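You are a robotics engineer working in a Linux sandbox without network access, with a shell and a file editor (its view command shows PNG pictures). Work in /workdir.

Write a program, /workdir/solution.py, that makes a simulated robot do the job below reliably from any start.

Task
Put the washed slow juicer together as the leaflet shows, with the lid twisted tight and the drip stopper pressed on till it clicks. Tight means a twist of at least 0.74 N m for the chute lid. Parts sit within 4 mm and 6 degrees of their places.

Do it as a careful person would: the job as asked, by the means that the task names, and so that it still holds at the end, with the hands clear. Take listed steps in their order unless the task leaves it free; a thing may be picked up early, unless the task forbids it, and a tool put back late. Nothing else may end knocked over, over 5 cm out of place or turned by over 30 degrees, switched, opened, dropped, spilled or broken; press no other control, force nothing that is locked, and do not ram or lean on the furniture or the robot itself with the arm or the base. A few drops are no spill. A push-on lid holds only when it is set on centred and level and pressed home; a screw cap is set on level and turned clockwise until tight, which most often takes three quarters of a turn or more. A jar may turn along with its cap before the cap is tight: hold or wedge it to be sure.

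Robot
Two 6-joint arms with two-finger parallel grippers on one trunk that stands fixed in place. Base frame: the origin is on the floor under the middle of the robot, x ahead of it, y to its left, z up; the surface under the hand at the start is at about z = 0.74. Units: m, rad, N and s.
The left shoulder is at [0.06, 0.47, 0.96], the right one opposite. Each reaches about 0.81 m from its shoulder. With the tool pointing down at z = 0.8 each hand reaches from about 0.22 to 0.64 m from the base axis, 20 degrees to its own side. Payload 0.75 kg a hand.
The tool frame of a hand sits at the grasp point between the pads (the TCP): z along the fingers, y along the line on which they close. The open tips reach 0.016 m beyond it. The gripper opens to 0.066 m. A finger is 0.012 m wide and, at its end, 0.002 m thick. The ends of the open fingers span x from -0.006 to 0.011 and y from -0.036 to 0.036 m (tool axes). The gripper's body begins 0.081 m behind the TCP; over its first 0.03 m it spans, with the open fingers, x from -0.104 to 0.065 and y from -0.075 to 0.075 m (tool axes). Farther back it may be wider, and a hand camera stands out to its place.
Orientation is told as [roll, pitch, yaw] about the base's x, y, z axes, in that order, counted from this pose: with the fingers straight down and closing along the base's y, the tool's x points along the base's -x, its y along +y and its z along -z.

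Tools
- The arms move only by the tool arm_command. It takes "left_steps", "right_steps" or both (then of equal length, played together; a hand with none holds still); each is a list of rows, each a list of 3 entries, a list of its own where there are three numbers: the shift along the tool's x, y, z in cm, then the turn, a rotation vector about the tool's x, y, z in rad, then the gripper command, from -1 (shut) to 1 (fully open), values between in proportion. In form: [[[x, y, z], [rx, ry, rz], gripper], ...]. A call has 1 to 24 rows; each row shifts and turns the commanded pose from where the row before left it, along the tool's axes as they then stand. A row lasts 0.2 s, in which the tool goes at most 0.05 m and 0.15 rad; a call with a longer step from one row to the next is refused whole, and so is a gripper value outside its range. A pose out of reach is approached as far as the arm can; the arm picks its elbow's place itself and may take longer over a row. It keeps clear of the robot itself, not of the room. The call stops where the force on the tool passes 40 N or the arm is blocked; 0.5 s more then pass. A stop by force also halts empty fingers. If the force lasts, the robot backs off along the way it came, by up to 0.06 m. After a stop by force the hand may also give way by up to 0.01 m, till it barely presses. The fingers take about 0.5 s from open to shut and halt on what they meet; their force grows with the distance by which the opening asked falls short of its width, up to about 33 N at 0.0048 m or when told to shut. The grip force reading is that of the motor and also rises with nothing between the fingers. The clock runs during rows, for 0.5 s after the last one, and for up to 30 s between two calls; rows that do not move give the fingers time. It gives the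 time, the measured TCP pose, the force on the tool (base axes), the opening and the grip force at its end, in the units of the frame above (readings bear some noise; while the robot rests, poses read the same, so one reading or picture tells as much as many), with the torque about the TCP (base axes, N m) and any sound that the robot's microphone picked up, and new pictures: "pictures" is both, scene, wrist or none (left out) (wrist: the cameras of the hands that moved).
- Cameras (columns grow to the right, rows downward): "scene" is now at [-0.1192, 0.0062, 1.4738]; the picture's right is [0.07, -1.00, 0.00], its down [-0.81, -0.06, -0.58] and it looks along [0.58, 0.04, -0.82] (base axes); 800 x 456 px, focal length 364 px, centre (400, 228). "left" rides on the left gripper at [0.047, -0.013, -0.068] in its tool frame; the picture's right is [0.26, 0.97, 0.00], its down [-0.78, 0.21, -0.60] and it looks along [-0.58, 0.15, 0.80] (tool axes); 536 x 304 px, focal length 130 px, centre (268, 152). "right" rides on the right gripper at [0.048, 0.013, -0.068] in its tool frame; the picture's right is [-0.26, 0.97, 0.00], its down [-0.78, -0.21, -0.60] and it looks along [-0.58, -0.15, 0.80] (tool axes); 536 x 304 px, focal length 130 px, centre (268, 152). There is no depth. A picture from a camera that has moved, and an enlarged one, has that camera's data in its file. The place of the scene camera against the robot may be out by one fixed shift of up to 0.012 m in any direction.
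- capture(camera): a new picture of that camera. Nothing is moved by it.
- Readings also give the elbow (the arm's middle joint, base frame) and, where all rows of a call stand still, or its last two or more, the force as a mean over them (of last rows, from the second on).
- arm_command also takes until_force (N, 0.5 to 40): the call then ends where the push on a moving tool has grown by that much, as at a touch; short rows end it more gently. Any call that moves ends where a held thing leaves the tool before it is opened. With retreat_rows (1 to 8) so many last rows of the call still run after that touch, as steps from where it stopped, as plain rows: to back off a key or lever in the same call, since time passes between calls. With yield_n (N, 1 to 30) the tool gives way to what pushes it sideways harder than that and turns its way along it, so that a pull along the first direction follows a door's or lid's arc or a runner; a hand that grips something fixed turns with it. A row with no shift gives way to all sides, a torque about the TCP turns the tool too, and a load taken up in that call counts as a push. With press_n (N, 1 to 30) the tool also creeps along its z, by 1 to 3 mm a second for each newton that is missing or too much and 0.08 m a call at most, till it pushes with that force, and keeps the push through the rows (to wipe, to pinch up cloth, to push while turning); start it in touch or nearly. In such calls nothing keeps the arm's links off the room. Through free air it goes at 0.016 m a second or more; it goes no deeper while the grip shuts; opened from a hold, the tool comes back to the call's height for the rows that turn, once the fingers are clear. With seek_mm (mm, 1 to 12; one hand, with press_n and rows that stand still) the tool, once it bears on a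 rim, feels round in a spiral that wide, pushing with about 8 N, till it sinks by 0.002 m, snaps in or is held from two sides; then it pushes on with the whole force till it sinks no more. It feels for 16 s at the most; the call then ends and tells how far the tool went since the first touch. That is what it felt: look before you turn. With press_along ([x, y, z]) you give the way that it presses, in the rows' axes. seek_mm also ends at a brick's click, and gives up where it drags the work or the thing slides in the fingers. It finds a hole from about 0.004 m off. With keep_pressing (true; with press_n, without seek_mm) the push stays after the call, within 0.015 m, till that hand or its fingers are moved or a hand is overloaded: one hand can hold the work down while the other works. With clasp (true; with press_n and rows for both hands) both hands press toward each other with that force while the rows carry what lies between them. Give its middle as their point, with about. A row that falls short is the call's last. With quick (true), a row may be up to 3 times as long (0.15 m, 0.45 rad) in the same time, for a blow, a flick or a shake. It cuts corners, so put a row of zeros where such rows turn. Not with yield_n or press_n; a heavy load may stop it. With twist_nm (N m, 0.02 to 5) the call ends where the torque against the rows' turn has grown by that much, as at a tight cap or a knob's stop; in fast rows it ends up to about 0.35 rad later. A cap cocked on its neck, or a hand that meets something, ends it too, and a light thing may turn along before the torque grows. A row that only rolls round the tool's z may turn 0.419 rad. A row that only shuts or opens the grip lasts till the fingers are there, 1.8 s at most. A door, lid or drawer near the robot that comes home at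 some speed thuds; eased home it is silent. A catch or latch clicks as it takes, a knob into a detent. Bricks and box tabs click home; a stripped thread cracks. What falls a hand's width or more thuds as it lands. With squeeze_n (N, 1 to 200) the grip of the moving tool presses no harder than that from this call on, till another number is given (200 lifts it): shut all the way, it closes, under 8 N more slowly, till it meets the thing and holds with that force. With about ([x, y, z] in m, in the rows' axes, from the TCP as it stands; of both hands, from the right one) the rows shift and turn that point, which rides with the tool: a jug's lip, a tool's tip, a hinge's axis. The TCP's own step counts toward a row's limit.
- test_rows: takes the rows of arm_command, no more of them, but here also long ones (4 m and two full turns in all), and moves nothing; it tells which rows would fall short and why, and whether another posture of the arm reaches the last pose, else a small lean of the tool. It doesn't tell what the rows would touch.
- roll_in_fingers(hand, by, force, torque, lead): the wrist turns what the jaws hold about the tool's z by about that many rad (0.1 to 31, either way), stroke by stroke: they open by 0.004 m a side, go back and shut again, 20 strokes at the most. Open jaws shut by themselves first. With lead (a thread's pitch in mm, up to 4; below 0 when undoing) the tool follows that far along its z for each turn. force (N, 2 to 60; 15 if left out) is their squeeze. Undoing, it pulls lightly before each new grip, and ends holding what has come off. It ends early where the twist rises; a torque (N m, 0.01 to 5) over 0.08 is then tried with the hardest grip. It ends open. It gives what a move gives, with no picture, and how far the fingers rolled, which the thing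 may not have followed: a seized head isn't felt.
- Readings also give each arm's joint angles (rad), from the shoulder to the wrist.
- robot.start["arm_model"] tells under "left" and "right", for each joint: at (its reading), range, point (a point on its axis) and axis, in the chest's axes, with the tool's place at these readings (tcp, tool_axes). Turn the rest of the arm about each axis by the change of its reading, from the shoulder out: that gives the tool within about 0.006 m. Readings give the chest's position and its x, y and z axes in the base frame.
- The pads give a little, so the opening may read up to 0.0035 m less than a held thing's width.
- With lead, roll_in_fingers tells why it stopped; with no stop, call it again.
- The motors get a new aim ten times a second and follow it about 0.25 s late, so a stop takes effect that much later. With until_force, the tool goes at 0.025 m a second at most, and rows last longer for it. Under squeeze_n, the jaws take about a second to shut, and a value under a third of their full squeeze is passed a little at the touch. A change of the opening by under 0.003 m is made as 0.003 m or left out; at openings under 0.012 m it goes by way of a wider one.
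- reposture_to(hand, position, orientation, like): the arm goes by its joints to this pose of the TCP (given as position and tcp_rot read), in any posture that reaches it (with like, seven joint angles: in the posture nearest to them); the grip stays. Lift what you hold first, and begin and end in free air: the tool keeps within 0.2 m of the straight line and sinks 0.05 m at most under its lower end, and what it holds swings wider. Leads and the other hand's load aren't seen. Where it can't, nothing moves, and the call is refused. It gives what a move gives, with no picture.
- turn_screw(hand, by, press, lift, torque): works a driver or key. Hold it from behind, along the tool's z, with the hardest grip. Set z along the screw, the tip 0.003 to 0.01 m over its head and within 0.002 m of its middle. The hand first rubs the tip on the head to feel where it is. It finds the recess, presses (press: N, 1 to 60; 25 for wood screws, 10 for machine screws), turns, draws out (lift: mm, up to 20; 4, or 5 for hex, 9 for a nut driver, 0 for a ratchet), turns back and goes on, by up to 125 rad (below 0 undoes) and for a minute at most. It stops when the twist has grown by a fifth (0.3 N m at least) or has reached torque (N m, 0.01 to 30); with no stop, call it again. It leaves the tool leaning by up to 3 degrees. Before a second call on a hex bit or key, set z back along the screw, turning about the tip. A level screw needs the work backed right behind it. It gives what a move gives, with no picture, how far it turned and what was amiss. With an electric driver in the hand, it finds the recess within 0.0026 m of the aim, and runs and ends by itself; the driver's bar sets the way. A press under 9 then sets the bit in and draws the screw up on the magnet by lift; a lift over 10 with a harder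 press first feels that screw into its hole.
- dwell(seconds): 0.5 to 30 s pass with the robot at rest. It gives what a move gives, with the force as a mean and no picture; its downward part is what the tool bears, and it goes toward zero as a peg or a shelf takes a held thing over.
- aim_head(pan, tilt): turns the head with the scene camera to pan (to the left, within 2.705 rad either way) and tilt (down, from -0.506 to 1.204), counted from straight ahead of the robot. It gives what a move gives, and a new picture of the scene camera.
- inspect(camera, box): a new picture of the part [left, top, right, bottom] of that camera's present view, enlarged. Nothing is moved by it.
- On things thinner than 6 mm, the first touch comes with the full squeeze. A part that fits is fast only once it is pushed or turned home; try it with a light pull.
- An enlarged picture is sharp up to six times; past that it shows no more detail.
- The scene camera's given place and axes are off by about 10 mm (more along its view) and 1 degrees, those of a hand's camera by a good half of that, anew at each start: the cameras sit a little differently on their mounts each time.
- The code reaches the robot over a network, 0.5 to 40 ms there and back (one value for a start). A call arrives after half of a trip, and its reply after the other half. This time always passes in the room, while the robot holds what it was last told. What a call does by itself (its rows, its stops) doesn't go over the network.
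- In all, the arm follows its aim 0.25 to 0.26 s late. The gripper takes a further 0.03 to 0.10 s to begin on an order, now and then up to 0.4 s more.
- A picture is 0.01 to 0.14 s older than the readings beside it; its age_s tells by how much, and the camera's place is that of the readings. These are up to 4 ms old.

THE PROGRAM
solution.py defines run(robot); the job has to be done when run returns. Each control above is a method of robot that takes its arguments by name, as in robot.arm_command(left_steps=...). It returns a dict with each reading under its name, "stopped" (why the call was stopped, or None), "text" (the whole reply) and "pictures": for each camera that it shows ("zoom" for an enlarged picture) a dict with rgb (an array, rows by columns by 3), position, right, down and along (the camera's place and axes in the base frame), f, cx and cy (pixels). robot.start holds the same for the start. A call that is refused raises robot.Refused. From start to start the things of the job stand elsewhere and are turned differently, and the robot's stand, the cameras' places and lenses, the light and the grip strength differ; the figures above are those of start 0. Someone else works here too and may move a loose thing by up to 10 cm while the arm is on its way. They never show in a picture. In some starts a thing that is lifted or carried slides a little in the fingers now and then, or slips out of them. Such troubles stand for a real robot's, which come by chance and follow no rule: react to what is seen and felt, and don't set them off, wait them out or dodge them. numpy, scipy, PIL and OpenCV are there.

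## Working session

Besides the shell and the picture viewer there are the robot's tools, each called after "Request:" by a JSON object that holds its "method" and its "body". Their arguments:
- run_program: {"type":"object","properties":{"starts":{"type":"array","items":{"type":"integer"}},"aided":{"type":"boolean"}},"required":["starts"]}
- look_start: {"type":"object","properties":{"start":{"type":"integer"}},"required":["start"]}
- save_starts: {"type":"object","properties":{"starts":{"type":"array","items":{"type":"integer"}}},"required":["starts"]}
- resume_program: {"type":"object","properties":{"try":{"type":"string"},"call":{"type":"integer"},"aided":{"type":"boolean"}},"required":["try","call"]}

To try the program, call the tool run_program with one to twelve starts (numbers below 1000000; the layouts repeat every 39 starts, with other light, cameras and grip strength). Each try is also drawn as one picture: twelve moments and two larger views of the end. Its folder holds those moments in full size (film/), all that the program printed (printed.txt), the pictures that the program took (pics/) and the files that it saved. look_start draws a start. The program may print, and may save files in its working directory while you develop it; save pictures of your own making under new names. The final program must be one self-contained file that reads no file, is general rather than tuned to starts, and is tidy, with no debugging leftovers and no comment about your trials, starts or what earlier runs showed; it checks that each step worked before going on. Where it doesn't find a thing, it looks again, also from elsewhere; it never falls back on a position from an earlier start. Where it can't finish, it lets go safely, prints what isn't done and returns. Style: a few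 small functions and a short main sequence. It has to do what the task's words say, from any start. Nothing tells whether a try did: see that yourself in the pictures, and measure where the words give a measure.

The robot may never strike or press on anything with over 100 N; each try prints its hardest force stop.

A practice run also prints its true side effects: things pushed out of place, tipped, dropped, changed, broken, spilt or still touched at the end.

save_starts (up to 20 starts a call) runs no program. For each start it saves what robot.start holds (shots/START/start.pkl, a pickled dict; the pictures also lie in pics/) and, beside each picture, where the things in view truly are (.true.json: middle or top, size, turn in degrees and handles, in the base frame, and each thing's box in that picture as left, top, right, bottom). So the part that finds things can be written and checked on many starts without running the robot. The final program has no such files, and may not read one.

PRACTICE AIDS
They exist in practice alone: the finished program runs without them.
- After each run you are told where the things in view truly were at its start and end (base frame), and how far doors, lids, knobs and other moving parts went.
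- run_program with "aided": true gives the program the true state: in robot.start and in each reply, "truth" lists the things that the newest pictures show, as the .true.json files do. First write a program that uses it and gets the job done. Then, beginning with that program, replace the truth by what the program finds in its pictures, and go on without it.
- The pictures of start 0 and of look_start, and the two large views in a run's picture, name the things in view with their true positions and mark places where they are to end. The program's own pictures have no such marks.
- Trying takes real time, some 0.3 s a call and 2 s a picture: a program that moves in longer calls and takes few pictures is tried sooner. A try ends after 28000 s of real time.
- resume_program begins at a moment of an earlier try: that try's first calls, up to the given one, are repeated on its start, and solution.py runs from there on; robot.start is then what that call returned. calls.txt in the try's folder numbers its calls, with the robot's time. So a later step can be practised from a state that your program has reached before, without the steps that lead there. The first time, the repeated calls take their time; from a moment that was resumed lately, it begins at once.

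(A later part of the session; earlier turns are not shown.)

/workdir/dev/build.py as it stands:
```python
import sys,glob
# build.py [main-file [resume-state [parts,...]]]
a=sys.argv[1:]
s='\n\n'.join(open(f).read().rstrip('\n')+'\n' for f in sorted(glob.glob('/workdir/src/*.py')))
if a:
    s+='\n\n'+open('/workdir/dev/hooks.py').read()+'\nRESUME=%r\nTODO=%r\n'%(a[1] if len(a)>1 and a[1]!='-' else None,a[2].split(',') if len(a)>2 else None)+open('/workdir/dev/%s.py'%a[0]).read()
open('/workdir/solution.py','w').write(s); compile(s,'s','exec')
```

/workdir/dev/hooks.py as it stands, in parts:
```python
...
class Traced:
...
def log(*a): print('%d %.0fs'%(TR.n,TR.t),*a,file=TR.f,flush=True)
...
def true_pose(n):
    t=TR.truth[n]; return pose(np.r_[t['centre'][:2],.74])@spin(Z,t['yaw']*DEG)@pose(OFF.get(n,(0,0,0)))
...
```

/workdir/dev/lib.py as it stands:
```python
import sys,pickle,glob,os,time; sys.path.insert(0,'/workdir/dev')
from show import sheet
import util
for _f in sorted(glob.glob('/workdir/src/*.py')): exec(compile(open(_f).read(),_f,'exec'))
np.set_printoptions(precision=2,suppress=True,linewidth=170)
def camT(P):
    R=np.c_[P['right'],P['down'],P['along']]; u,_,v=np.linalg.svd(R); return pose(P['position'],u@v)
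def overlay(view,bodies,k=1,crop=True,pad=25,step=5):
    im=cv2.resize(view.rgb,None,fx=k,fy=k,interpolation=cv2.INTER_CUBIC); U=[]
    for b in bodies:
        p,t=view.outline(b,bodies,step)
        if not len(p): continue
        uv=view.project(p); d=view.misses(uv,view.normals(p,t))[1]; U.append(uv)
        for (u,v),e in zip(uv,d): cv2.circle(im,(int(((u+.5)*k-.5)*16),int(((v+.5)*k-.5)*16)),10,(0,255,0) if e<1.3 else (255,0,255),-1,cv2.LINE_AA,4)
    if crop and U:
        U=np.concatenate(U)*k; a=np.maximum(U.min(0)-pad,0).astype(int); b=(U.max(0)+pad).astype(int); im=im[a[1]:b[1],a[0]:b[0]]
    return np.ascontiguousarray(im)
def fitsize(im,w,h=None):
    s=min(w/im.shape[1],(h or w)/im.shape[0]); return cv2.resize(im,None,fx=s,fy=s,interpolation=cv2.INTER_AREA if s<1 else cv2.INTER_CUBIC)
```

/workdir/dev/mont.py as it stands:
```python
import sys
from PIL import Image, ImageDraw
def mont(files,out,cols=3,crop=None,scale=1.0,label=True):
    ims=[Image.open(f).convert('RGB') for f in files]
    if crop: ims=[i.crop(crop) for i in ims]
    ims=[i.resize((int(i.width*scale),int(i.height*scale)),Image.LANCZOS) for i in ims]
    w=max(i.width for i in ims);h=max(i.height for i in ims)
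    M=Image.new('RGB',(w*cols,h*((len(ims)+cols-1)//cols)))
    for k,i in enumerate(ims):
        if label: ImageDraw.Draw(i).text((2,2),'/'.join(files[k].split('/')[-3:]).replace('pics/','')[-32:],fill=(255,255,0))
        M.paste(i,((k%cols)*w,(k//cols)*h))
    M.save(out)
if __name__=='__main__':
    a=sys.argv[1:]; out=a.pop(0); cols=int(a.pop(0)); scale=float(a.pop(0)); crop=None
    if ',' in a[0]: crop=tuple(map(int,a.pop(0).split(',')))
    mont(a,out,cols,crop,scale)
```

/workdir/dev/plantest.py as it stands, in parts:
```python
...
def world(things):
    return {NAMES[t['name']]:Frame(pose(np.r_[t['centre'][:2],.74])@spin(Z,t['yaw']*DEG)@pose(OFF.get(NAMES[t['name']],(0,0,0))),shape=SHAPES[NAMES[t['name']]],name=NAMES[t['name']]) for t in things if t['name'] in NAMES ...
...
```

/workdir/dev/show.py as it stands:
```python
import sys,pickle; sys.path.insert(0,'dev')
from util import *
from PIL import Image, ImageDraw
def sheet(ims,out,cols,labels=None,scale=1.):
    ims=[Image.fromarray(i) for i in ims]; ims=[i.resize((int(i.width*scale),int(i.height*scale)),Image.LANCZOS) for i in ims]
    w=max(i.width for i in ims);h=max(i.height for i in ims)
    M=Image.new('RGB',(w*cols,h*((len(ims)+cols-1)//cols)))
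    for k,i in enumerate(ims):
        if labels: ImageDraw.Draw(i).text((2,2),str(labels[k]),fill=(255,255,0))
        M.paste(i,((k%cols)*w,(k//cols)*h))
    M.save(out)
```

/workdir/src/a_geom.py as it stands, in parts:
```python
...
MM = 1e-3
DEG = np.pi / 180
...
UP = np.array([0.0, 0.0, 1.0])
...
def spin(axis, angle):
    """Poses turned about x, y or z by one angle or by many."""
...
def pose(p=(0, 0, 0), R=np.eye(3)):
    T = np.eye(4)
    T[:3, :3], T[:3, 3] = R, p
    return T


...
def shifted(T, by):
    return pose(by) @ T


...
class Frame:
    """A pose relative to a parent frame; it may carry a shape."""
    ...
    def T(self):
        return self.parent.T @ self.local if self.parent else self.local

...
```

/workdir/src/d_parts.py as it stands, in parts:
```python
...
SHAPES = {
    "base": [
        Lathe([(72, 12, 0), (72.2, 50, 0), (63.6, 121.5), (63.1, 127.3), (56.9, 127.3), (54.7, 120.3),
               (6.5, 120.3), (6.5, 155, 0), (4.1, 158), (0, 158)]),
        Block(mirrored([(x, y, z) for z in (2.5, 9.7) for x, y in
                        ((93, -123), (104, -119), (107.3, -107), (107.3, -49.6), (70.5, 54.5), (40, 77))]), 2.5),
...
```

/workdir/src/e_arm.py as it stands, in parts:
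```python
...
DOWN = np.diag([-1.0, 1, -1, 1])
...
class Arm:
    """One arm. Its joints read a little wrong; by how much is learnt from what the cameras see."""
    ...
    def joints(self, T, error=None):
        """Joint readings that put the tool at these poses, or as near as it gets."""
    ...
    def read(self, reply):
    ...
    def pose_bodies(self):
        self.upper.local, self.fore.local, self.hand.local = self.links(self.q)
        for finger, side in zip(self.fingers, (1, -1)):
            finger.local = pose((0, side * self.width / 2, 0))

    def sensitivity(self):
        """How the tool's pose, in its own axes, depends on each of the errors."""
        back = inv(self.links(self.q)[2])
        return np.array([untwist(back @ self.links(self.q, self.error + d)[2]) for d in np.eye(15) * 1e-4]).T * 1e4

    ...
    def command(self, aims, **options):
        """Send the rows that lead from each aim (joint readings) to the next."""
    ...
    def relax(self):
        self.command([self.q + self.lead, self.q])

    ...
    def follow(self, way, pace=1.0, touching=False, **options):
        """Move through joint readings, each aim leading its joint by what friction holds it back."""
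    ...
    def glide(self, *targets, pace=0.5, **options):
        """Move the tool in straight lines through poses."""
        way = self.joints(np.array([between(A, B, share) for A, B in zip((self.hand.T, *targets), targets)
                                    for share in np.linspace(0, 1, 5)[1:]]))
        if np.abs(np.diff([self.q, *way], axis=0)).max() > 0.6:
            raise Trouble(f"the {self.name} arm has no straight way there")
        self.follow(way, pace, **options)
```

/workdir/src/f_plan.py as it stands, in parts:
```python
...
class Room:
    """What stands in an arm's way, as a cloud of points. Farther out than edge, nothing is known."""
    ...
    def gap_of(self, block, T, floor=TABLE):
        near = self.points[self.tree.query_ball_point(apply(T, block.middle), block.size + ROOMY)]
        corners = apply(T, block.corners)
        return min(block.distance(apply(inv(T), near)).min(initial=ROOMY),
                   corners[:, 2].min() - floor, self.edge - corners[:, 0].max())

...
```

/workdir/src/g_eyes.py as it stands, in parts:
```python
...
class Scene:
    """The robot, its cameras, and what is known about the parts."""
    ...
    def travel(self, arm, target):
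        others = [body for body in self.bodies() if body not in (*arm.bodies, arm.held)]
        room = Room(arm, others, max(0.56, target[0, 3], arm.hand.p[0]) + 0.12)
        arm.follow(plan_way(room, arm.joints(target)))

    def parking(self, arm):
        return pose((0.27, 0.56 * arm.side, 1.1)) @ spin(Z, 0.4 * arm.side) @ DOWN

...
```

```bash
cd /workdir
cat > dev/stiff.py <<'E'
from lib import *
import re,types
st=pickle.load(open('/workdir/shots/0/start.pkl','rb')); arm=Arm(types.SimpleNamespace(start=st),'left',1)
A=[];B=[]
for run in sys.argv[1:]:
    raw={}
    for blk in re.split(r'\n(?=\d+ [a-z_]+ \{)',open(f'/workdir/runs/{run}/raw.txt').read()):
        n=int(blk.split()[0]); raw[n]={k:eval(v) for k,v in re.findall(r'\n(left_[a-z_ ]+): ([-\[\d].*)',blk)}
    stopped=False
    for l in open(f'/workdir/runs/{run}/log.txt'):
        stopped|='stopped' in l
        m=re.search(r'lead \[(.*)\]',l)
        if m and stopped:
            lead=np.array(m.group(1).split(),float)*1e-3; r=raw[int(l.split()[0])]
            if not lead.any(): continue
            arm.read(r); H=arm.sensitivity()[:,:6]; R=arm.hand.T[:3,:3]
            tau=-H.T@np.r_[R.T@r['left_contact_force'],R.T@r['left_moment']]
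            print(l.split()[0],lead*1e3,tau,arm.q[2]); A.append(lead);B.append(tau)
A=np.array(A);B=np.array(B); print((A*B).sum(0)/(A*A).sum(0))
E
python3 dev/stiff.py 011_start4 012_start13; cat dev/main_fric.py; ls runs/008_start2; head -c 600 runs/008_start2/printed.txt
```

```text
284 [ 1.   3.1 -5.6 -1.1  5.7  1.1] [-1.42  1.52  3.29  0.24  2.45 -0.31] 0.8980772834183027
285 [  6.1  21.6 -24.2  -7.   10.6   7.6] [ 1.85  1.1  -1.43 -0.1  -1.97 -0.18] 0.8873046540951691
286 [  6.   22.6 -24.4 -11.1  11.4  16.6] [ 1.72  0.56 -2.11 -0.19 -2.38 -0.06] 0.8644251170920564
287 [  5.6  24.7 -29.3  -9.3  14.2  19.6] [ 2.86  0.86 -1.99  0.06 -2.29  0.21] 0.8448614475620047
289 [  5.9  22.  -23.3 -12.9  11.   29.2] [ 2.55  0.99 -2.06  0.06 -2.48  0.28] 0.8129246391078717
290 [  6.3  23.  -25.3 -13.2  12.9  28.9] [ 1.95  0.76 -1.49  0.16 -1.73  0.51] 0.7873728068472355
291 [  3.8  33.7 -50.8   3.9  29.9  13.2] [ 2.87  0.8  -1.91  0.25 -2.33  0.49] 0.7834755658195163
293 [  4.5  32.4 -45.8  -3.1  25.2  20.6] [ 2.45  0.85 -1.78  0.33 -2.24  0.5 ] 0.7467608999365216
294 [  3.6  29.1 -41.3   0.1  20.9  16.4] [ 2.32  0.45 -2.15  0.1  -2.56  0.52] 0.7079722032144714
295 [  5.1  28.6 -41.6  -0.9  23.1  18. ] [ 2.65  0.95 -1.86  0.23 -2.75  0.46] 0.6707981390085032
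297 [  5.8  34.1 -53.3   1.1  30.9  14.9] [ 2.83  0.61 -1.79  0.31 -2.56  0.46] 0.6409611466541065
298 [  6.6  39.  -61.5   2.6  33.1   2.1] [ 2.75  0.53 -1.49  0.32 -2.46  0.24] 0.6021278958698293
299 [  7.2  30.2 -43.7  -0.5  19.6  -1.1] [ 2.57  0.68 -1.51  0.38 -2.89  0.06] 0.5293081434009963
301 [  8.1  40.5 -64.2  -0.9  30.4  -2.6] [ 3.23  0.05 -1.65  0.23 -2.84  0.05] 0.48091748159293835
302 [   8.9   74.9 -133.     2.6   62.   -25.9] [ 3.05  0.18 -1.29  0.34 -2.35  0.19] 0.4457913324873934
305 [ 0.8  0.9 -5.9  4.1  8.9  3.7] [-1.19  0.33  1.32 -0.16  2.02 -0.19] 0.4517374778518741
236 [ 0.6  0.8 -1.8 -1.4  2.1  0.3] [-0.67  1.92  3.16 -0.05  1.7  -0.22] 1.1433220168054468
237 [  9.1  18.2 -19.3 -12.9  12.9  20. ] [ 1.04  0.44 -1.6  -0.02 -1.31 -0.1 ] 1.1443366809736888
238 [  8.2  20.3 -21.6 -14.   10.5  18. ] [ 1.2   0.27 -1.76  0.08 -1.42  0.06] 1.1371430782355776
239 [  6.4  23.4 -26.9 -11.8  15.1  30.3] [ 1.05  1.13 -1.87  0.1  -1.65  0.44] 1.1325918414352667
241 [  4.1  21.3 -21.3 -11.4   7.8  39.4] [ 0.53  0.35 -2.57 -0.03 -1.87  0.65] 1.1166798205749824
242 [  2.6  17.7 -15.7  -7.1   3.5  39.4] [ 0.67  0.37 -2.55 -0.03 -1.93  0.63] 1.1003543354964622
243 [  3.   23.3 -26.7  -6.4  15.   42.9] [ 0.86  0.25 -2.3   0.23 -1.73  0.74] 1.1001513579643645
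245 [  2.   27.8 -36.   -1.6  22.6  36.9] [ 1.74 -0.18 -2.73  0.36 -2.02  0.77] 1.0977506318391337
246 [  3.3  25.4 -30.7  -6.4  17.9  39.8] [ 0.79  0.87 -2.34  0.17 -2.09  0.74] 1.0803893018601918
247 [  3.   22.9 -27.1  -4.2  16.1  40.2] [ 0.6   0.02 -1.49  0.23 -1.04  0.76] 1.064192032868458
249 [  3.4  23.3 -28.   -4.9  16.3  36.6] [ 0.97  0.92 -2.56  0.09 -2.32  0.71] 1.0520057324534393
250 [  3.7  26.3 -33.4  -4.9  22.3  41.3] [ 1.49  0.6  -2.34  0.38 -1.99  0.84] 1.0438617551259028
251 [  3.   23.4 -27.3  -3.6  17.5  38.1] [ 1.82  0.58 -2.35  0.35 -2.06  0.79] 1.023669767252434
253 [  2.1  23.5 -28.4   0.8  18.6  31.7] [ 1.14  0.52 -2.31  0.19 -1.96  0.81] 1.0101175234328363
254 [  3.2  16.8 -14.2  -6.1   7.5  43.6] [ 1.29  0.53 -2.01  0.4  -1.87  0.83] 0.9807308267194175
257 [ 3.4  0.9 -2.6 -3.6  6.9  2.8] [-0.81  1.8   4.02  0.31  2.93 -0.2 ] 0.9833298918449256
[323.66  17.41  36.16  -8.   -81.63  17.1 ]
def run(robot):
    global TR
    TR=robot=Traced(robot); sc=Scene(robot); rng=np.random.default_rng(1); D=[]
    for p,az,lean in (((0.42,0.25,0.95),-0.5,0.4),((0.47,0.12,0.98),-0.7,0.5)):
        for a in sc.arms: a.follow([a.joints(pose((p[0],p[1]*a.side,p[2]))@spin(Z,az*a.side)@spin(Y,-lean)@DOWN)])
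        cmd=[a.q+a.lead for a in sc.arms]; home=[c.copy() for c in cmd]
        def go(paths,tag,still):
            k={}
            for i,a in enumerate(sc.arms):
                aims=a.links(np.array([cmd[i],*paths[i]]+[paths[i][-1]]*still))[2]; cmd[i]=paths[i][-1]
                k[a.name+'_steps']=[[(100*d[:3]).tolist(),d[3:].tolist(),1] for d in (untwist(inv(A)@B) for A,B in zip(aims,aims[1:]))]
            r=robot.arm_command(**k)
            for i,a in enumerate(sc.arms):
                a.read(r); D.append((p,i,tag,still,cmd[i].copy(),a.q.copy(),np.r_[r[a.name+'_contact_force'],r[a.name+'_moment']]))
        for k in range(36):
            n=(1,4)[k%2]
            go([np.linspace(c,h+rng.uniform(-2.2,2.2,6)*SLACK,n+1)[1:] for c,h in zip(cmd,home)],'step%d'%n,0)
            if k%3==0: go([[c] for c in cmd],'wait',1)
        for k in range(10):
            t=[h+rng.uniform(-2,2,6)*SLACK for h in home]
            go([[x+SLACK*m for m in (2,2,-1.6,-1.6,1.3,1.3,-1.1,-1.1,.9,.9,-.7,-.7,.5,.5,0)] for x in t],'dither',0)
    pickle.dump(D,open('fric.pkl','wb'))
calls.txt
film
film.png
fric.pkl
log.txt
pics
printed.txt
raw.txt
solution.py
```

```bash
cd /workdir; cat > dev/exp3.py <<'E'
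def run(robot):
    global TR
    TR=robot=Traced(robot); sc=Scene(robot); rng=np.random.default_rng(1); D=[]
    for n in SHAPES: sc.parts[n]=Frame(true_pose(n),shape=SHAPES[n],name=n)
    for a in sc.arms: a.follow([a.joints(sc.parking(a))])
    a=sc.arms[0]; a.opening=0
    base=sc.parts['base']
    # closed tips on the table in front of the drum
    for lean,az in ((40,-20),(40,-75)):
        T=pose((0.35,0.22,0.79))@spin(Z,az*DEG)@spin(Y,-lean*DEG)@DOWN
        sc.travel(a,T)
        try: a.glide(shifted(T,-.07*UP),pace=.1,touching=True,until_force=9)
        except Stopped: pass
        q0=a.q.copy(); H=a.sensitivity()[:,:6]; R=a.hand.T[:3,:3]; K=np.array([80,80,80,25,25,20.])
        for k,F in enumerate([(0,0,-f) for f in (5,10,15,20,25,20,15,10,15,20)]+[(*rng.uniform(-4,4,2),-rng.uniform(12,24)) for _ in range(14)]):
            aim=q0+H.T@np.r_[R.T@F,np.cross([.004,0,.016],R.T@F)]/K
            try: a.command([a.q+a.lead,aim,aim,aim])
            except Stopped: continue
            D.append((F,aim,a.q.copy(),a.reply['left_contact_force'],a.reply['left_moment'],a.reply.get('left_mean force')))
            log(np.array(F),(aim-a.q)*1e3,(a.q-q0)*1e3,a.hand.p*1e3,a.reply['left_contact_force'],a.reply['left_moment'])
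        a.relax(); a.glide(shifted(T,.03*UP))
    pickle.dump(D,open('stiff.pkl','wb'))
E
python3 dev/build.py exp3
```

```text
(no output)
```

Request:
{"method": "run_program", "body": {"starts": [0], "aided": true}}

```text
start 0: the program ran to its end; ended at 88 s after 59 calls; force stops 41, the hardest at 60 N; side effects: none; picture: runs/015_start0/film.png
truly, at the start (base frame, m): juicer motor base middle [0.466, 0.007, 0.831], turned -78.0 degrees; juice beaker middle [0.324, -0.361, 0.782], turned -112.0 degrees; pulp pot middle [0.418, -0.272, 0.782], turned -81.0 degrees; froth sieve middle [0.295, -0.214, 0.753], turned 96.0 degrees; juicer drum middle [0.489, 0.238, 0.78], turned -90.0 degrees; shaft seal middle [0.268, 0.168, 0.745], turned -39.0 degrees; wiper cage middle [0.455, 0.417, 0.773], turned -9.0 degrees; strainer basket middle [0.315, 0.44, 0.774], turned -11.0 degrees; juicer auger middle [0.591, -0.358, 0.778], turned 65.0 degrees; fruit hopper middle [0.454, -0.445, 0.763], turned -109.0 degrees; fruit pusher middle [0.286, 0.017, 0.786], turned 72.0 degrees; drip stopper middle [0.232, 0.099, 0.749], turned -14.0 degrees; chute lid middle [0.579, -0.225, 0.777], turned -93.0 degrees
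truly, at the end (base frame, m): juicer motor base middle [0.466, 0.007, 0.831], turned -78.0 degrees; juice beaker middle [0.324, -0.361, 0.782], turned -112.0 degrees; pulp pot middle [0.418, -0.272, 0.782], turned -81.0 degrees; froth sieve middle [0.295, -0.214, 0.753], turned 96.0 degrees; juicer drum middle [0.489, 0.238, 0.78], turned -90.0 degrees; shaft seal middle [0.268, 0.168, 0.745], turned -39.0 degrees; wiper cage middle [0.455, 0.417, 0.773], turned -9.0 degrees; strainer basket middle [0.315, 0.44, 0.774], turned -11.0 degrees; juicer auger middle [0.591, -0.358, 0.778], turned 65.0 degrees; fruit hopper middle [0.454, -0.445, 0.763], turned -109.0 degrees; fruit pusher middle [0.286, 0.017, 0.786], turned 72.0 degrees; drip stopper middle [0.232, 0.099, 0.749], turned -14.0 degrees; chute lid middle [0.579, -0.225, 0.777], turned -93.0 degrees; leaflet middle [0.733, 0.27, 0.873], turned -92.0 degrees
```

```bash
cd /workdir; cat runs/015_start0/log.txt | cut -c1-220
```

```text
4 16s    ! arm_command stopped in row 13 (left hand): the force on the tool changed by as much as was asked; the commanded pose now lies on the row's line, as far along as the tool got
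4 16s   glide l x1 miss [ -3.4  -2.9 -37.5] 0.8deg F [-1.7  0.3 -1. ] Mz 0.05 w0.0
5 17s [ 0  0 -5] [ -0.3  24.4  12.4  -1.8 -24.5  -2.9] [ 0.3 -0.4 -0.3 -1.9 -1.3  2.9] [353.4 223.  757.5] [1.5, -0.7, 13.2] [-0.04, -0.22, 0.05]
6 18s [  0   0 -10] [ -1.9  48.2  26.   -4.7 -47.2  -5.3] [ 1.9 -0.2 -1.6 -2.7 -4.4  5.3] [353.7 223.1 757.3] [1.3, 0.4, 28.1] [-0.05, -0.43, 0.03]
7 19s [  0   0 -15] [ -0.8  72.3  39.1   1.6 -72.5 -13.7] [  0.8  -0.4  -2.6 -12.6  -4.9  13.6] [353.7 223.3 757.3] [1.5, 3.2, 38.3] [-0.18, -0.74, -0.01]
8 20s    ! arm_command stops so far: 1, the hardest at 58 N | stopped in row 2 (left hand): the force on the tool passed its limit at 58 N (the readings are from after the stop); the commanded pose is now the measured on
9 21s    ! arm_command stops so far: 2, the hardest at 58 N | stopped in row 3 (left hand): the force on the tool passed its limit at 48 N (the readings are from after the stop); the commanded pose is now the measured on
10 22s    ! arm_command stops so far: 3, the hardest at 58 N | stopped in row 4 (left hand): the force on the tool passed its limit at 46 N (the readings are from after the stop); the commanded pose is now the measured o
11 24s    ! arm_command stops so far: 4, the hardest at 58 N | stopped in row 4 (left hand): the force on the tool passed its limit at 41 N (the readings are from after the stop); the commanded pose is now the measured o
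12 25s    ! arm_command stops so far: 4, the hardest at 58 N
12 25s [  0   0 -10] [-14.4  53.4  22.9 -12.  -34.6   7.8] [ 14.4  -5.4   1.4   4.6 -17.   -7.8] [354.5 226.2 757.3] [3.0, 3.5, 29.5] [-0.07, 0.15, -0.1]
13 26s    ! arm_command stops so far: 5, the hardest at 58 N | stopped in row 3 (left hand): the force on the tool passed its limit at 40 N (the readings are from after the stop); the commanded pose is now the measured o
14 27s    ! arm_command stops so far: 6, the hardest at 58 N | stopped in row 4 (left hand): the force on the tool passed its limit at 49 N (the readings are from after the stop); the commanded pose is now the measured o
15 28s    ! arm_command stops so far: 7, the hardest at 58 N | stopped in row 4 (left hand): the force on the tool passed its limit at 40 N (the readings are from after the stop); the commanded pose is now the measured o
16 29s    ! arm_command stops so far: 8, the hardest at 58 N | stopped in row 4 (left hand): the force on the tool passed its limit at 44 N (the readings are from after the stop); the commanded pose is now the measured o
17 30s    ! arm_command stops so far: 9, the hardest at 58 N | stopped in row 4 (left hand): the force on the tool passed its limit at 51 N (the readings are from after the stop); the commanded pose is now the measured o
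18 32s    ! arm_command stops so far: 10, the hardest at 58 N | stopped in row 4 (left hand): the force on the tool passed its limit at 51 N (the readings are from after the stop); the commanded pose is now the measured 
19 33s    ! arm_command stops so far: 11, the hardest at 58 N | stopped in row 4 (left hand): the force on the tool passed its limit at 40 N (the readings are from after the stop); the commanded pose is now the measured 
20 34s    ! arm_command stops so far: 12, the hardest at 58 N | stopped in row 4 (left hand): the force on the tool passed its limit at 51 N (the readings are from after the stop); the commanded pose is now the measured 
21 35s    ! arm_command stops so far: 13, the hardest at 58 N | stopped in row 4 (left hand): the force on the tool passed its limit at 46 N (the readings are from after the stop); the commanded pose is now the measured 
22 36s    ! arm_command stops so far: 14, the hardest at 58 N | stopped in row 4 (left hand): the force on the tool passed its limit at 53 N (the readings are from after the stop); the commanded pose is now the measured 
23 37s    ! arm_command stops so far: 15, the hardest at 58 N | stopped in row 4 (left hand): the force on the tool passed its limit at 48 N (the readings are from after the stop); the commanded pose is now the measured 
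24 38s    ! arm_command stops so far: 16, the hardest at 59 N | stopped in row 3 (left hand): the force on the tool passed its limit at 59 N (the readings are from after the stop); the commanded pose is now the measured 
25 40s    ! arm_command stops so far: 17, the hardest at 59 N | stopped in row 4 (left hand): the force on the tool passed its limit at 44 N (the readings are from after the stop); the commanded pose is now the measured 
26 41s    ! arm_command stops so far: 18, the hardest at 59 N | stopped in row 4 (left hand): the force on the tool passed its limit at 47 N (the readings are from after the stop); the commanded pose is now the measured 
27 42s    ! arm_command stops so far: 19, the hardest at 59 N | stopped in row 4 (left hand): the force on the tool passed its limit at 54 N (the readings are from after the stop); the commanded pose is now the measured 
28 43s    ! arm_command stops so far: 20, the hardest at 59 N | stopped in row 4 (left hand): the force on the tool passed its limit at 55 N (the readings are from after the stop); the commanded pose is now the measured 
29 44s    ! arm_command stops so far: 20, the hardest at 59 N
30 46s    ! arm_command stops so far: 20, the hardest at 59 N
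30 46s   glide l x1 miss [ 0.6 -1.6  1.1] 0.3deg F [ 4.8 -5.3 -3.8] Mz -0.06 w0.0
31 50s    ! arm_command stops so far: 20, the hardest at 59 N
32 54s    ! arm_command stops so far: 20, the hardest at 59 N
33 57s    ! arm_command stops so far: 20, the hardest at 59 N | stopped in row 14 (left hand): the force on the tool changed by as much as was asked; the commanded pose now lies on the row's line, as far along as the too
33 57s   glide l x1 miss [  0.4   1.5 -37.7] 0.3deg F [-2.1  2.2  0.3] Mz -0.12 w0.7
34 58s    ! arm_command stops so far: 20, the hardest at 59 N
34 58s [ 0  0 -5] [  0.8  23.8  10.8  10.1 -22.4  -0.5] [-0.8 -0.3  0.6 -3.8 -1.9  0.5] [349.7 218.6 757.6] [-3.3, 3.0, 19.5] [0.07, 0.2, -0.02]
35 59s    ! arm_command stops so far: 20, the hardest at 59 N
35 59s [  0   0 -10] [  1.6  48.   24.3   6.2 -42.8  11.9] [ -1.6  -1.   -1.6   6.4  -5.9 -11.9] [349.7 218.6 757.5] [-4.9, 1.5, 30.8] [-0.49, 0.09, -0.06]
36 60s    ! arm_command stops so far: 21, the hardest at 59 N | stopped in row 3 (left hand): the force on the tool passed its limit at 47 N (the readings are from after the stop); the commanded pose is now the measured 
37 61s    ! arm_command stops so far: 22, the hardest at 60 N | stopped in row 4 (left hand): the force on the tool passed its limit at 60 N (the readings are from after the stop); the commanded pose is now the measured 
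38 62s    ! arm_command stops so far: 23, the hardest at 60 N | stopped in row 3 (left hand): the force on the tool passed its limit at 46 N (the readings are from after the stop); the commanded pose is now the measured 
39 64s    ! arm_command stops so far: 24, the hardest at 60 N | stopped in row 4 (left hand): the force on the tool passed its limit at 56 N (the readings are from after the stop); the commanded pose is now the measured 
40 65s    ! arm_command stops so far: 25, the hardest at 60 N | stopped in row 4 (left hand): the force on the tool passed its limit at 40 N (the readings are from after the stop); the commanded pose is now the measured 
41 66s    ! arm_command stops so far: 25, the hardest at 60 N
41 66s [  0   0 -10] [  2.5  50.2  23.3  37.4 -30.8 -21.5] [ -2.5  -3.2  -0.7 -24.8 -17.9  21.5] [353.1 219.9 757.7] [-0.3, -2.9, 26.0] [-0.06, -0.12, 0.05]
42 67s    ! arm_command stops so far: 26, the hardest at 60 N | stopped in row 3 (left hand): the force on the tool passed its limit at 40 N (the readings are from after the stop); the commanded pose is now the measured 
43 69s    ! arm_command stops so far: 27, the hardest at 60 N | stopped in row 4 (left hand): the force on the tool passed its limit at 48 N (the readings are from after the stop); the commanded pose is now the measured 
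44 70s    ! arm_command stops so far: 28, the hardest at 60 N | stopped in row 4 (left hand): the force on the tool passed its limit at 47 N (the readings are from after the stop); the commanded pose is now the measured 
45 71s    ! arm_command stops so far: 29, the hardest at 60 N | stopped in row 4 (left hand): the force on the tool passed its limit at 47 N (the readings are from after the stop); the commanded pose is now the measured 
46 72s    ! arm_command stops so far: 30, the hardest at 60 N | stopped in row 4 (left hand): the force on the tool passed its limit at 47 N (the readings are from after the stop); the commanded pose is now the measured 
47 73s    ! arm_command stops so far: 31, the hardest at 60 N | stopped in row 4 (left hand): the force on the tool passed its limit at 48 N (the readings are from after the stop); the commanded pose is now the measured 
48 74s    ! arm_command stops so far: 32, the hardest at 60 N | stopped in row 4 (left hand): the force on the tool passed its limit at 49 N (the readings are from after the stop); the commanded pose is now the measured 
49 76s    ! arm_command stops so far: 33, the hardest at 60 N | stopped in row 4 (left hand): the force on the tool passed its limit at 45 N (the readings are from after the stop); the commanded pose is now the measured 
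50 77s    ! arm_command stops so far: 34, the hardest at 60 N | stopped in row 4 (left hand): the force on the tool passed its limit at 40 N (the readings are from after the stop); the commanded pose is now the measured 
51 78s    ! arm_command stops so far: 35, the hardest at 60 N | stopped in row 4 (left hand): the force on the tool passed its limit at 40 N (the readings are from after the stop); the commanded pose is now the measured 
52 79s    ! arm_command stops so far: 36, the hardest at 60 N | stopped in row 4 (left hand): the force on the tool passed its limit at 47 N (the readings are from after the stop); the commanded pose is now the measured 
53 80s    ! arm_command stops so far: 37, the hardest at 60 N | stopped in row 3 (left hand): the force on the tool passed its limit at 40 N (the readings are from after the stop); the commanded pose is now the measured 
54 82s    ! arm_command stops so far: 38, the hardest at 60 N | stopped in row 4 (left hand): the force on the tool passed its limit at 40 N (the readings are from after the stop); the commanded pose is now the measured 
55 83s    ! arm_command stops so far: 39, the hardest at 60 N | stopped in row 4 (left hand): the force on the tool passed its limit at 53 N (the readings are from after the stop); the commanded pose is now the measured 
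56 84s    ! arm_command stops so far: 40, the hardest at 60 N | stopped in row 4 (left hand): the force on the tool passed its limit at 57 N (the readings are from after the stop); the commanded pose is now the measured 
57 86s    ! arm_command stops so far: 41, the hardest at 60 N | stopped in row 4 (left hand): the force on the tool passed its limit at 40 N (the readings are from after the stop); the commanded pose is now the measured 
58 86s    ! arm_command stops so far: 41, the hardest at 60 N
59 88s    ! arm_command stops so far: 41, the hardest at 60 N
59 88s   glide l x1 miss [ 1.8 -1.7  1.8] 0.4deg F [ 4.  -3.6 -5. ] Mz 0.09 w0.0
```

```bash
cd /workdir; cat > dev/stiff2.py <<'E'
from lib import *
import types
st=pickle.load(open('/workdir/shots/0/start.pkl','rb')); arm=Arm(types.SimpleNamespace(start=st),'left',1)
A=[];B=[]
for F,aim,q,f,m,mf in pickle.load(open('/workdir/runs/015_start0/stiff.pkl','rb')):
    arm.q=q; arm.pose_bodies(); H=arm.sensitivity()[:,:6]; R=arm.hand.T[:3,:3]
    tau=-H.T@np.r_[R.T@(mf or f),R.T@m]; print((aim-q)*1e3,tau,tau/(aim-q),q); A.append(aim-q);B.append(tau)
A=np.array(A);B=np.array(B); print((A*B).sum(0)/(A*A).sum(0))
E
python3 dev/stiff2.py
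```

```text
[ -0.29  24.39  12.43  -1.79 -24.47  -2.92] [-0.21  4.88  3.02 -0.24 -1.88  0.02] [733.81 199.98 242.79 135.52  76.65  -5.9 ] [-0.87  0.47  2.4   2.34  0.48 -2.82]
[ -1.95  48.19  25.96  -4.71 -47.24  -5.31] [-0.28 10.68  5.45 -0.48 -3.84 -0.04] [145.44 221.61 210.08 102.29  81.32   6.63] [-0.87  0.47  2.4   2.34  0.48 -2.82]
[ -0.79  72.34  39.09   1.56 -72.51 -13.67] [-0.98 14.97  7.84 -0.64 -5.69 -0.05] [1239.75  206.87  200.59 -414.04   78.41    3.6 ] [-0.87  0.47  2.4   2.33  0.48 -2.81]
[-14.36  53.4   22.95 -12.   -34.62   7.8 ] [-1.51 11.04  4.97 -0.22 -3.82 -0.01] [105.18 206.68 216.39  18.31 110.49  -0.68] [-0.86  0.47  2.4   2.35  0.47 -2.83]
[  0.82  23.77  10.77  10.14 -22.43  -0.51] [ 0.15  5.65  1.31  0.2  -1.82  0.1 ] [ 178.38  237.65  121.38   19.3    81.3  -190.77] [-0.46  0.49  2.34 -1.91  0.54  2.68]
[  1.64  47.99  24.28   6.18 -42.78  11.88] [ 0.85  9.86  3.24  0.5  -3.82  0.09] [518.73 205.4  133.42  81.32  89.26   7.55] [-0.46  0.49  2.33 -1.9   0.54  2.66]
[  2.53  50.2   23.3   37.4  -30.78 -21.51] [ 0.32 10.82  5.83  0.95 -3.45 -0.02] [125.21 215.6  250.08  25.29 112.23   1.12] [-0.46  0.49  2.34 -1.93  0.52  2.7 ]
[115.14 210.87 200.43  26.17  86.15   2.59]
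```

```bash
cd /workdir; for s in 0 1 9 13; do echo == $s;  awk '/STATE seal/,/STATE stopper/' runs/009_start$s/log.txt | grep -v STATE | cut -c1-190 | awk 'NR==1 || NR>9'; done
```

```text
== 0
65 74s PLAN seal left lean 22 flip 0 pinch 0 cost 14.9 drop 39 14.6s
77 108s       seal 471.8 32.1 z223.9 t1.1 y18 | true 473 33 z222..234 t4 y14
79 108s   fit base:0.68 drum:0.77 seal:0.68 f:0.94 | hand [ 0.3  0.1 -0.3 -0.1  0.  -0.4] seal [ 2.9 -2.5 -3.3 -0.9 -2.5  0. ] 1.2s
79 108s       seal 474.9 30.6 z220.2 t3.3 y18 | true 473 33 z222..234 t4 y14
80 113s   glide l x1 miss [ 0.  -0.5 12.3] 1.1deg F [-10.7  11.2  -3.4] Mz 0.09 w25.1
82 113s   fit base:0.71 drum:0.74 seal:0.66 f:0.94 | hand [-0.2 -0.  -0.7 -0.   0.1 -0.1] seal [ 0.1 -0.1 -0.1 -0.1  0.   0. ] 1.1s
82 113s       seal 472.7 31.5 z200.9 t1.1 y18 | true 471 34 z203..215 t3 y14
83 116s   glide l x1 miss [-0.2  0.4  9.5] 1.0deg F [ 5.2 -5.4 -0.8] Mz -0.03 w25.1
85 116s   fit base:0.70 drum:0.75 seal:0.65 f:0.70 | hand [-0.2 -0.1 -0.   0.  -0.  -0. ] seal [-0.   0.1  0.1  0.1 -0.1 -0. ] 1.1s
85 116s       seal 472.9 30.6 z203.1 t1.0 y18 | true 471 32 z205..217 t3 y14
86 118s   glide l x1 miss [-0.4  0.4  8.8] 0.9deg F [ 11.3 -13.7   1.9] Mz 0.06 w25.1
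88 118s   fit base:0.69 drum:0.74 seal:0.65 f:0.98 | hand [-0.  -0.2 -0.1  0.1 -0.1  0.1] seal [-0.2  0.4  0.3 -0.   0.4 -0. ] 1.2s
88 118s       seal 472.8 30.9 z204.0 t1.0 y17 | true 472 33 z205..217 t2 y14
89 121s   glide l x1 miss [-0.4 -1.1  6.4] 0.8deg F [ 11.8 -12.2   1.9] Mz -0.06 w25.1
90 122s   glide l x1 miss [-0.7  0.4 -0. ] 0.3deg F [-5.5  6.8 -1.2] Mz -0.09 w25.1
92 122s   fit base:0.67 drum:0.72 seal:0.65 f:0.86 | hand [-0.1 -0.2  0.3 -0.1  0.1  0.1] seal [ 0.1 -0.1 -0.1  0.1 -0.3 -0. ] 0.9s
92 122s       seal 489.5 10.7 z180.2 t0.6 y18 | true 488 13 z182..194 t3 y14
93 126s   glide l x1 miss [-0.2  0.1  3.7] 0.3deg F [  8.4 -10.9   0.2] Mz 0.1 w25.1
97 128s   trim l x4 miss [-0.4  0.2  2.8] 0.3deg F [ 6.8 -8.1 -1.1] Mz -0.07 w25.1
99 128s   fit base:0.68 drum:0.70 seal:0.63 f:0.84 | hand [ 0.2  0.  -0.2  0.  -0.   0. ] seal [ 0.2 -0.3 -0.3 -0.1 -0.1  0. ] 0.9s
99 128s       seal 489.2 11.3 z160.6 t0.2 y17 | true 488 14 z163..174 t2 y14
102 134s   glide l x1 miss [-0.2 -0.2  4.5] 0.5deg F [ 12.5 -12.8   1.3] Mz 0.07 w38.3
104 134s   fit base:0.63 drum:0.76 seal:0.17 f:0.98 | hand [ 0.   0.5  0.1 -0.1 -0.1 -0.2] seal [1.2 0.2 7.9 0.6 0.8 0. ] 1.1s
104 134s       seal 491.3 11.0 z130.1 t0.8 y17 | true 487 14 z138..172 t39 y18
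104 134s DONE seal [ 1.7 -2.3  0.2]
== 1
64 75s PLAN seal left lean 30 flip 0 pinch 0 cost 18.9 drop 46 5.3s
80 109s       seal 488.4 -11.1 z208.0 t0.7 y-126 | true 487 -10 z208..219 t2 y-125
81 112s   glide l x1 miss [ 0.4 -1.1  8.3] 1.1deg F [ 7.4 -9.1 -0.5] Mz -0.01 w26.8
82 114s   glide l x1 miss [-2.2 -0.1 -1.2] 0.5deg F [-11.   13.7  -2.1] Mz 0.09 w26.8
84 114s   fit base:0.62 drum:0.76 seal:0.65 | hand [-0.4 -0.1  0.2  0.1 -0.1  0.1] seal [-0.3  0.3 -0.2  0.  -0.3  0. ] 1.0s
84 114s       seal 508.2 -29.3 z181.4 t0.7 y-127 | true 507 -28 z183..194 t2 y-126
85 117s   glide l x1 miss [-0.5  0.5  6.2] 0.5deg F [ 11.3 -11.2  -1.2] Mz -0.08 w26.8
86 118s   glide l x1 miss [ 0.4 -0.7  3.6] 0.4deg F [ 13.  -15.6   0.6] Mz -0.06 w26.8
89 120s   trim l x3 miss [ 0.6 -0.4  0.6] 0.3deg F [-5.6  6.5 -3.1] Mz 0.08 w26.8
91 120s   fit base:0.57 drum:0.73 seal:0.67 | hand [ 0.3 -0.3 -0.1  0.1  0.1  0.1] seal [-0.2  0.5 -0.3  0.4  0.1 -0. ] 1.0s
91 120s       seal 504.8 -28.9 z169.1 t0.2 y-127 | true 503 -28 z170..182 t2 y-126
94 125s   glide l x1 miss [-0.8 -0.5  1.9] 0.2deg F [ 12.3 -13.    0.8] Mz -0.1 w37.8
96 125s   fit base:0.62 drum:0.76 seal:0.07 | hand [-0.2  0.9 -0.3 -0.1 -0.1 -0.2] seal [-0.4  1.4  2.9 -0.4  0.1  0. ] 1.1s
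96 125s       seal 506.5 -30.0 z123.7 t0.1 y-127 | true 503 -28 z138..172 t42 y-119
96 125s DONE seal [ 0.6 -3.7  0.3]
== 9
64 75s PLAN seal right lean 30 flip 0 pinch 0 cost 17.8 drop 46 9.3s
81 110s   fit seal:0.53 | hand [0. 0. 0. 0. 0. 0.] seal [ 0.4  2.7 -0.4 -0.2  0.7 -0. ] 0.3s
81 110s       seal 311.8 123.3 z34.3 t0.6 y-105 | true 313 122 z35..45 t0 y-102
83 110s   fit seal:0.65 | hand [0. 0. 0. 0. 0. 0.] seal [-5.1  5.9 -4.2  0.6  3.1 -0. ] 0.3s
83 110s       seal 316.2 127.6 z30.4 t3.0 y-105 | true 312 122 z35..45 t0 y-102
86 115s   fit base:0.63 drum:0.72 seal:0.54 f:0.85 | hand [-0.2  0.8 -1.1 -0.4  0.  -0.2] seal [-0.2  0.1 -0.2 -0.8  0.4 -0. ] 1.2s
86 115s       seal 514.2 -17.1 z212.0 t2.0 y-119 | true 510 -21 z215..227 t3 y-116
88 115s   fit base:0.64 drum:0.72 seal:0.57 f:0.91 | hand [ 0.1  0.9 -0.6 -0.5  0.1 -0.2] seal [ 3.5 -1.1  2.4 -2.5 -1.5 -0. ] 1.1s
88 115s       seal 511.5 -19.8 z214.1 t4.0 y-119 | true 509 -21 z215..227 t3 y-116
89 120s   glide r x1 miss [-0.7  1.4  6.7] 0.4deg F [13.3 12.9  2.1] Mz 0.11 w25.5
91 120s   fit base:0.65 drum:0.72 seal:0.56 f:0.95 | hand [-0.4  0.1 -0.5 -0.1  0.  -0. ] seal [-0.1 -0.  -0.1  0.3 -0.1  0. ] 1.0s
91 120s       seal 514.0 -15.0 z206.3 t0.3 y-118 | true 512 -17 z207..219 t2 y-116
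92 122s   glide r x1 miss [0.5 1.1 3.3] 0.5deg F [-0.1  0.6 -4.4] Mz 0.08 w25.4
93 124s   glide r x1 miss [-0.8  0.9 -1.5] 0.1deg F [-12.5 -12.6  -2.4] Mz 0.1 w25.4
95 124s   fit base:0.59 drum:0.72 seal:0.52 f:0.60 | hand [-0.2 -0.  -0.1 -0.1  0.1 -0.1] seal [-0.   0.1 -0.   0.2 -0.   0. ] 1.1s
95 124s       seal 531.9 3.2 z182.1 t0.3 y-118 | true 530 2 z183..195 t2 y-116
97 124s   fit base:0.59 drum:0.71 seal:0.60 f:0.60 | hand [-0.4  0.1  0.  -0.1  0.  -0.1] seal [-2.4  0.8 -1.5  1.   1.2  0. ] 0.9s
97 124s       seal 533.6 5.1 z180.7 t1.6 y-118 | true 530 2 z183..195 t2 y-116
98 128s   glide r x1 miss [ 0.1 -0.1 -1.3] 0.4deg F [-13.9 -12.   -2.4] Mz 0.02 w25.5
99 129s   glide r x1 miss [-1.3  0.2 -1.3] 0.4deg F [0.4 1.8 2.7] Mz -0.13 w25.5
100 130s   trim r x1 miss [0.9 0.2 0.2] 0.6deg F [-7.9 -7.  -2.9] Mz -0.08 w25.5
102 130s   fit base:0.57 drum:0.68 seal:0.59 f:0.66 | hand [ 0.2  0.   0.1 -0.  -0.   0.1] seal [-1.1  0.4 -0.7  0.3  0.7  0. ] 0.9s
102 130s       seal 530.5 4.5 z169.1 t0.6 y-118 | true 526 1 z173..184 t2 y-116
105 135s   glide r x1 miss [-0.4  0.1  3.9] 0.1deg F [12.2 12.8  1.8] Mz 0.01 w38.5
107 135s   fit base:0.64 drum:0.73 seal:0.09 f:0.94 | hand [-0.  -0.2 -0.4  0.  -0.   0. ] seal [-1.3  1.   0.4 -0.1 -0.1  0. ] 1.1s
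107 135s       seal 532.7 6.1 z124.4 t0.7 y-118 | true 504 -17 z126..136 t180 y12
107 135s DONE seal [ 1.5 -0.6  0.7]
== 13
66 72s PLAN seal left lean 14 flip 0 pinch 0 cost 13.8 drop 32 13.2s
77 104s TROUBLE the seal is not seen in the fingers
80 109s   glide l x1 miss [ 0.6 -0.4  0.5] 0.3deg F [ 0.8 -0.3 -5.9] Mz -0.06 w38.1
80 109s DONE seal [385.  -82.3   1. ]
```

```bash
cd /workdir; python3 dev/mont.py view/m.png 2 0.75 runs/009_start0/fit099.jpg runs/009_start0/fit104.jpg runs/009_start1/fit091.jpg runs/009_start1/fit096.jpg runs/009_start9/fit083.jpg runs/009_start9/fit102.jpg
```

```text
(no output)
```

View /workdir/view/m.png

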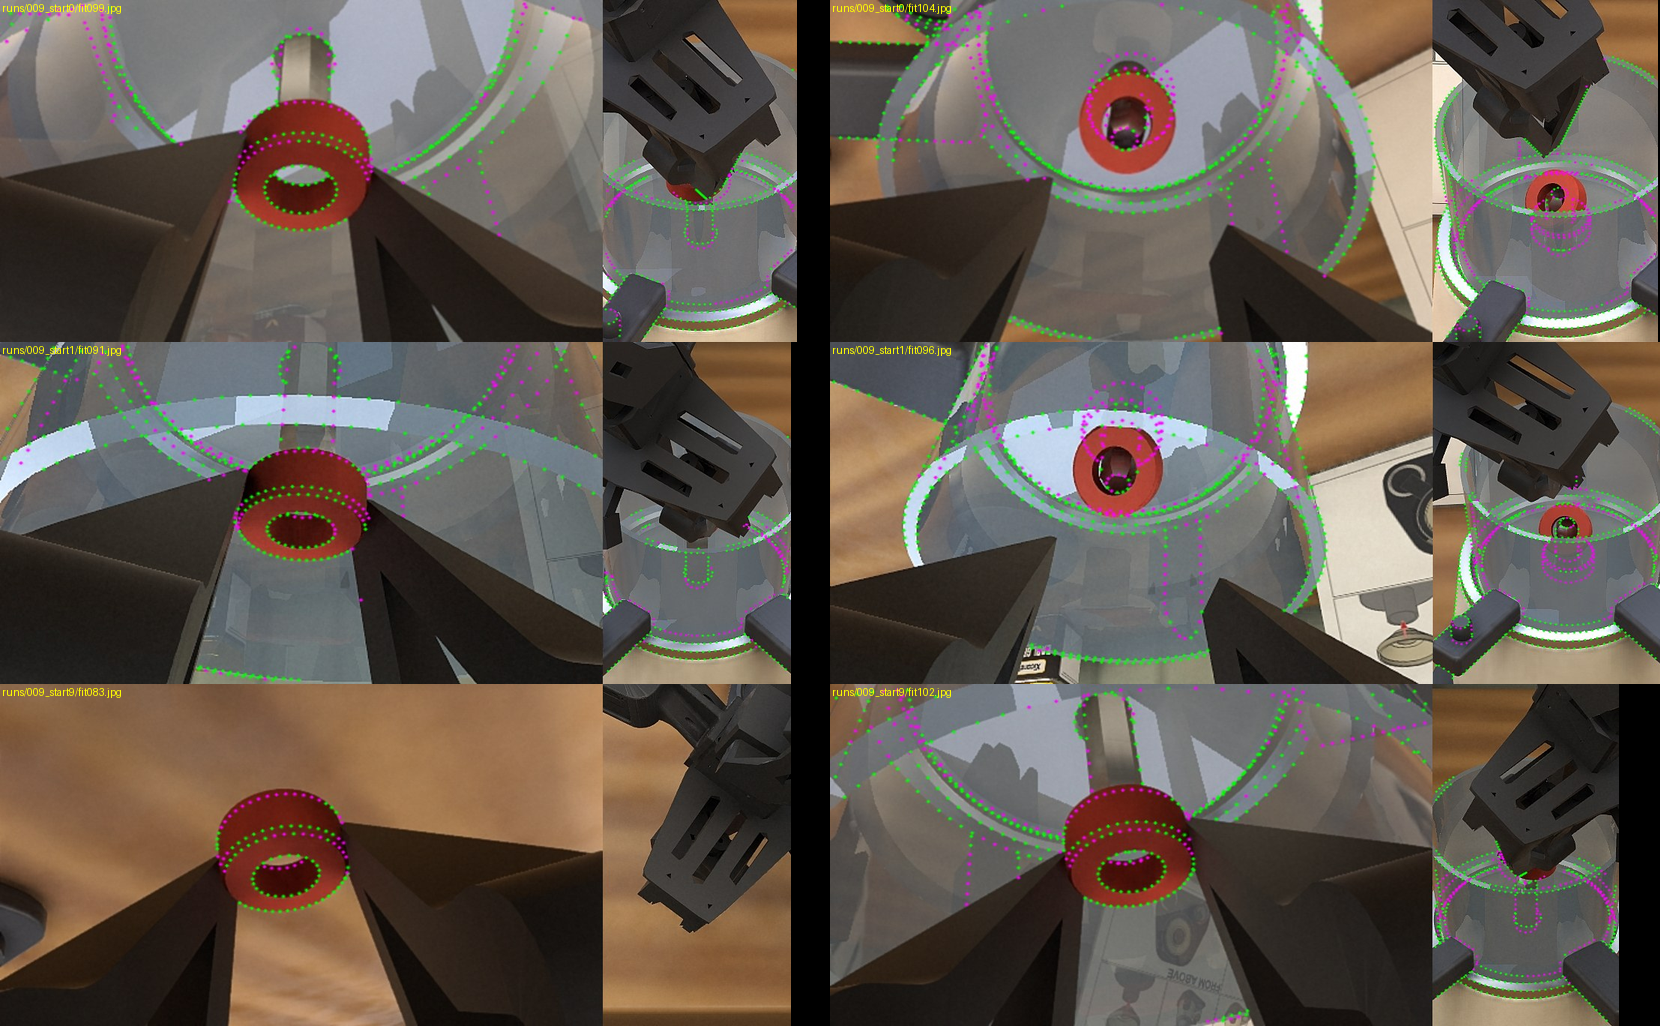

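```bash
cd /workdir; export OMP_NUM_THREADS=1 OPENBLAS_NUM_THREADS=1; cat > dev/sealgeo.py <<'E'
from plantest import *
st=pickle.load(open('/workdir/shots/0/start.pkl','rb')); robot=types.SimpleNamespace(start=st); arms=[Arm(robot,n,k) for n,k in (('left',1),('right',-1))]
a=arms[0]
drum=Frame(pose((0.45,0.1,.74+.121))@spin(Z,-90*DEG),shape=SHAPES['drum'][:1],name='drum')
room=Room(a,[drum],2)
for flip in (0,1):
  for pad,depth in((3,11.5),(6,13),(0,13)):
    out=[]
    for L in range(5,41,5):
        hold=pose((0,0,.006))@spin(Y,-L*DEG)@DOWN@spin(Z,flip*np.pi)@pose((-pad*MM,0,-depth*MM))
        for d in range(0,70):
            T=pose((.45,.1,.74+.1255+d*MM))@spin(Z,-.7)@hold
            g=[room.gap_of(b,T) for b in a.hand.shape]+[room.gap_of(b,T@pose((0,s*.016,0)),0) for f,s in zip(a.fingers,(1,-1)) for b in f.shape[1:]]+[room.gap_of(f.shape[0],T@pose((0,s*.016,0)),0)+(d<8)*.01 for f,s in zip(a.fingers,(1,-1))]
            if min(g)>1*MM: break
            k=np.argmin(g)
        out.append('%d:%d(%d)'%(L,d,k))
    print(flip,pad,*out)
for s in range(20):
    W=world(json.load(open(f'/workdir/shots/{s}/pics/000_scene.true.json'))['things']); p=W['base'].p
    D=min(np.linalg.norm((p-a.shoulder)[:2]) for a in arms)
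    f=lambda h:next(L for L in range(60) if math.hypot(D-.212*math.sin(L*DEG),.74+.131+h+.212*math.cos(L*DEG)-.96)<.592)
    print(s,'%.3f'%D,f(.025),f(.04),f(.08),end=' | ')
E
python3 dev/sealgeo.py
```

```text
0 3 5:16(4) 10:21(5) 15:25(5) 20:31(5) 25:35(5) 30:39(5) 35:43(4) 40:47(5)
0 6 5:9(4) 10:17(4) 15:23(4) 20:27(5) 25:32(4) 30:36(5) 35:40(5) 40:44(4)
0 0 5:16(5) 10:21(4) 15:27(5) 20:31(5) 25:36(5) 30:40(4) 35:44(5) 40:48(5)
1 3 5:9(4) 10:17(5) 15:24(4) 20:29(4) 25:36(4) 30:41(5) 35:46(4) 40:51(6)
1 6 5:11(4) 10:19(4) 15:26(5) 20:33(4) 25:38(4) 30:44(6) 35:49(6) 40:53(7)
1 0 5:4(5) 10:11(4) 15:19(5) 20:26(5) 25:32(4) 30:37(5) 35:42(4) 40:47(4)
0 0.627 15 16 19 | 1 0.626 15 16 19 | 2 0.628 15 16 19 | 3 0.611 10 11 15 | 4 0.659 23 24 27 | 5 0.577 2 3 6 | 6 0.627 15 16 19 | 7 0.622 13 15 18 | 8 0.639 18 19 22 | 9 0.662 24 25 28 | 10 0.669 26 27 30 | 11 0.660 23 24 27 | 12 0.600 8 9 12 | 13 0.602 8 9 13 | 14 0.627 15 16 19 | 15 0.601 8 9 12 | 16 0.698 34 35 38 | 17 0.604 9 10 13 | 18 0.621 13 14 17 | 19 0.693 33 34 36 | 
```

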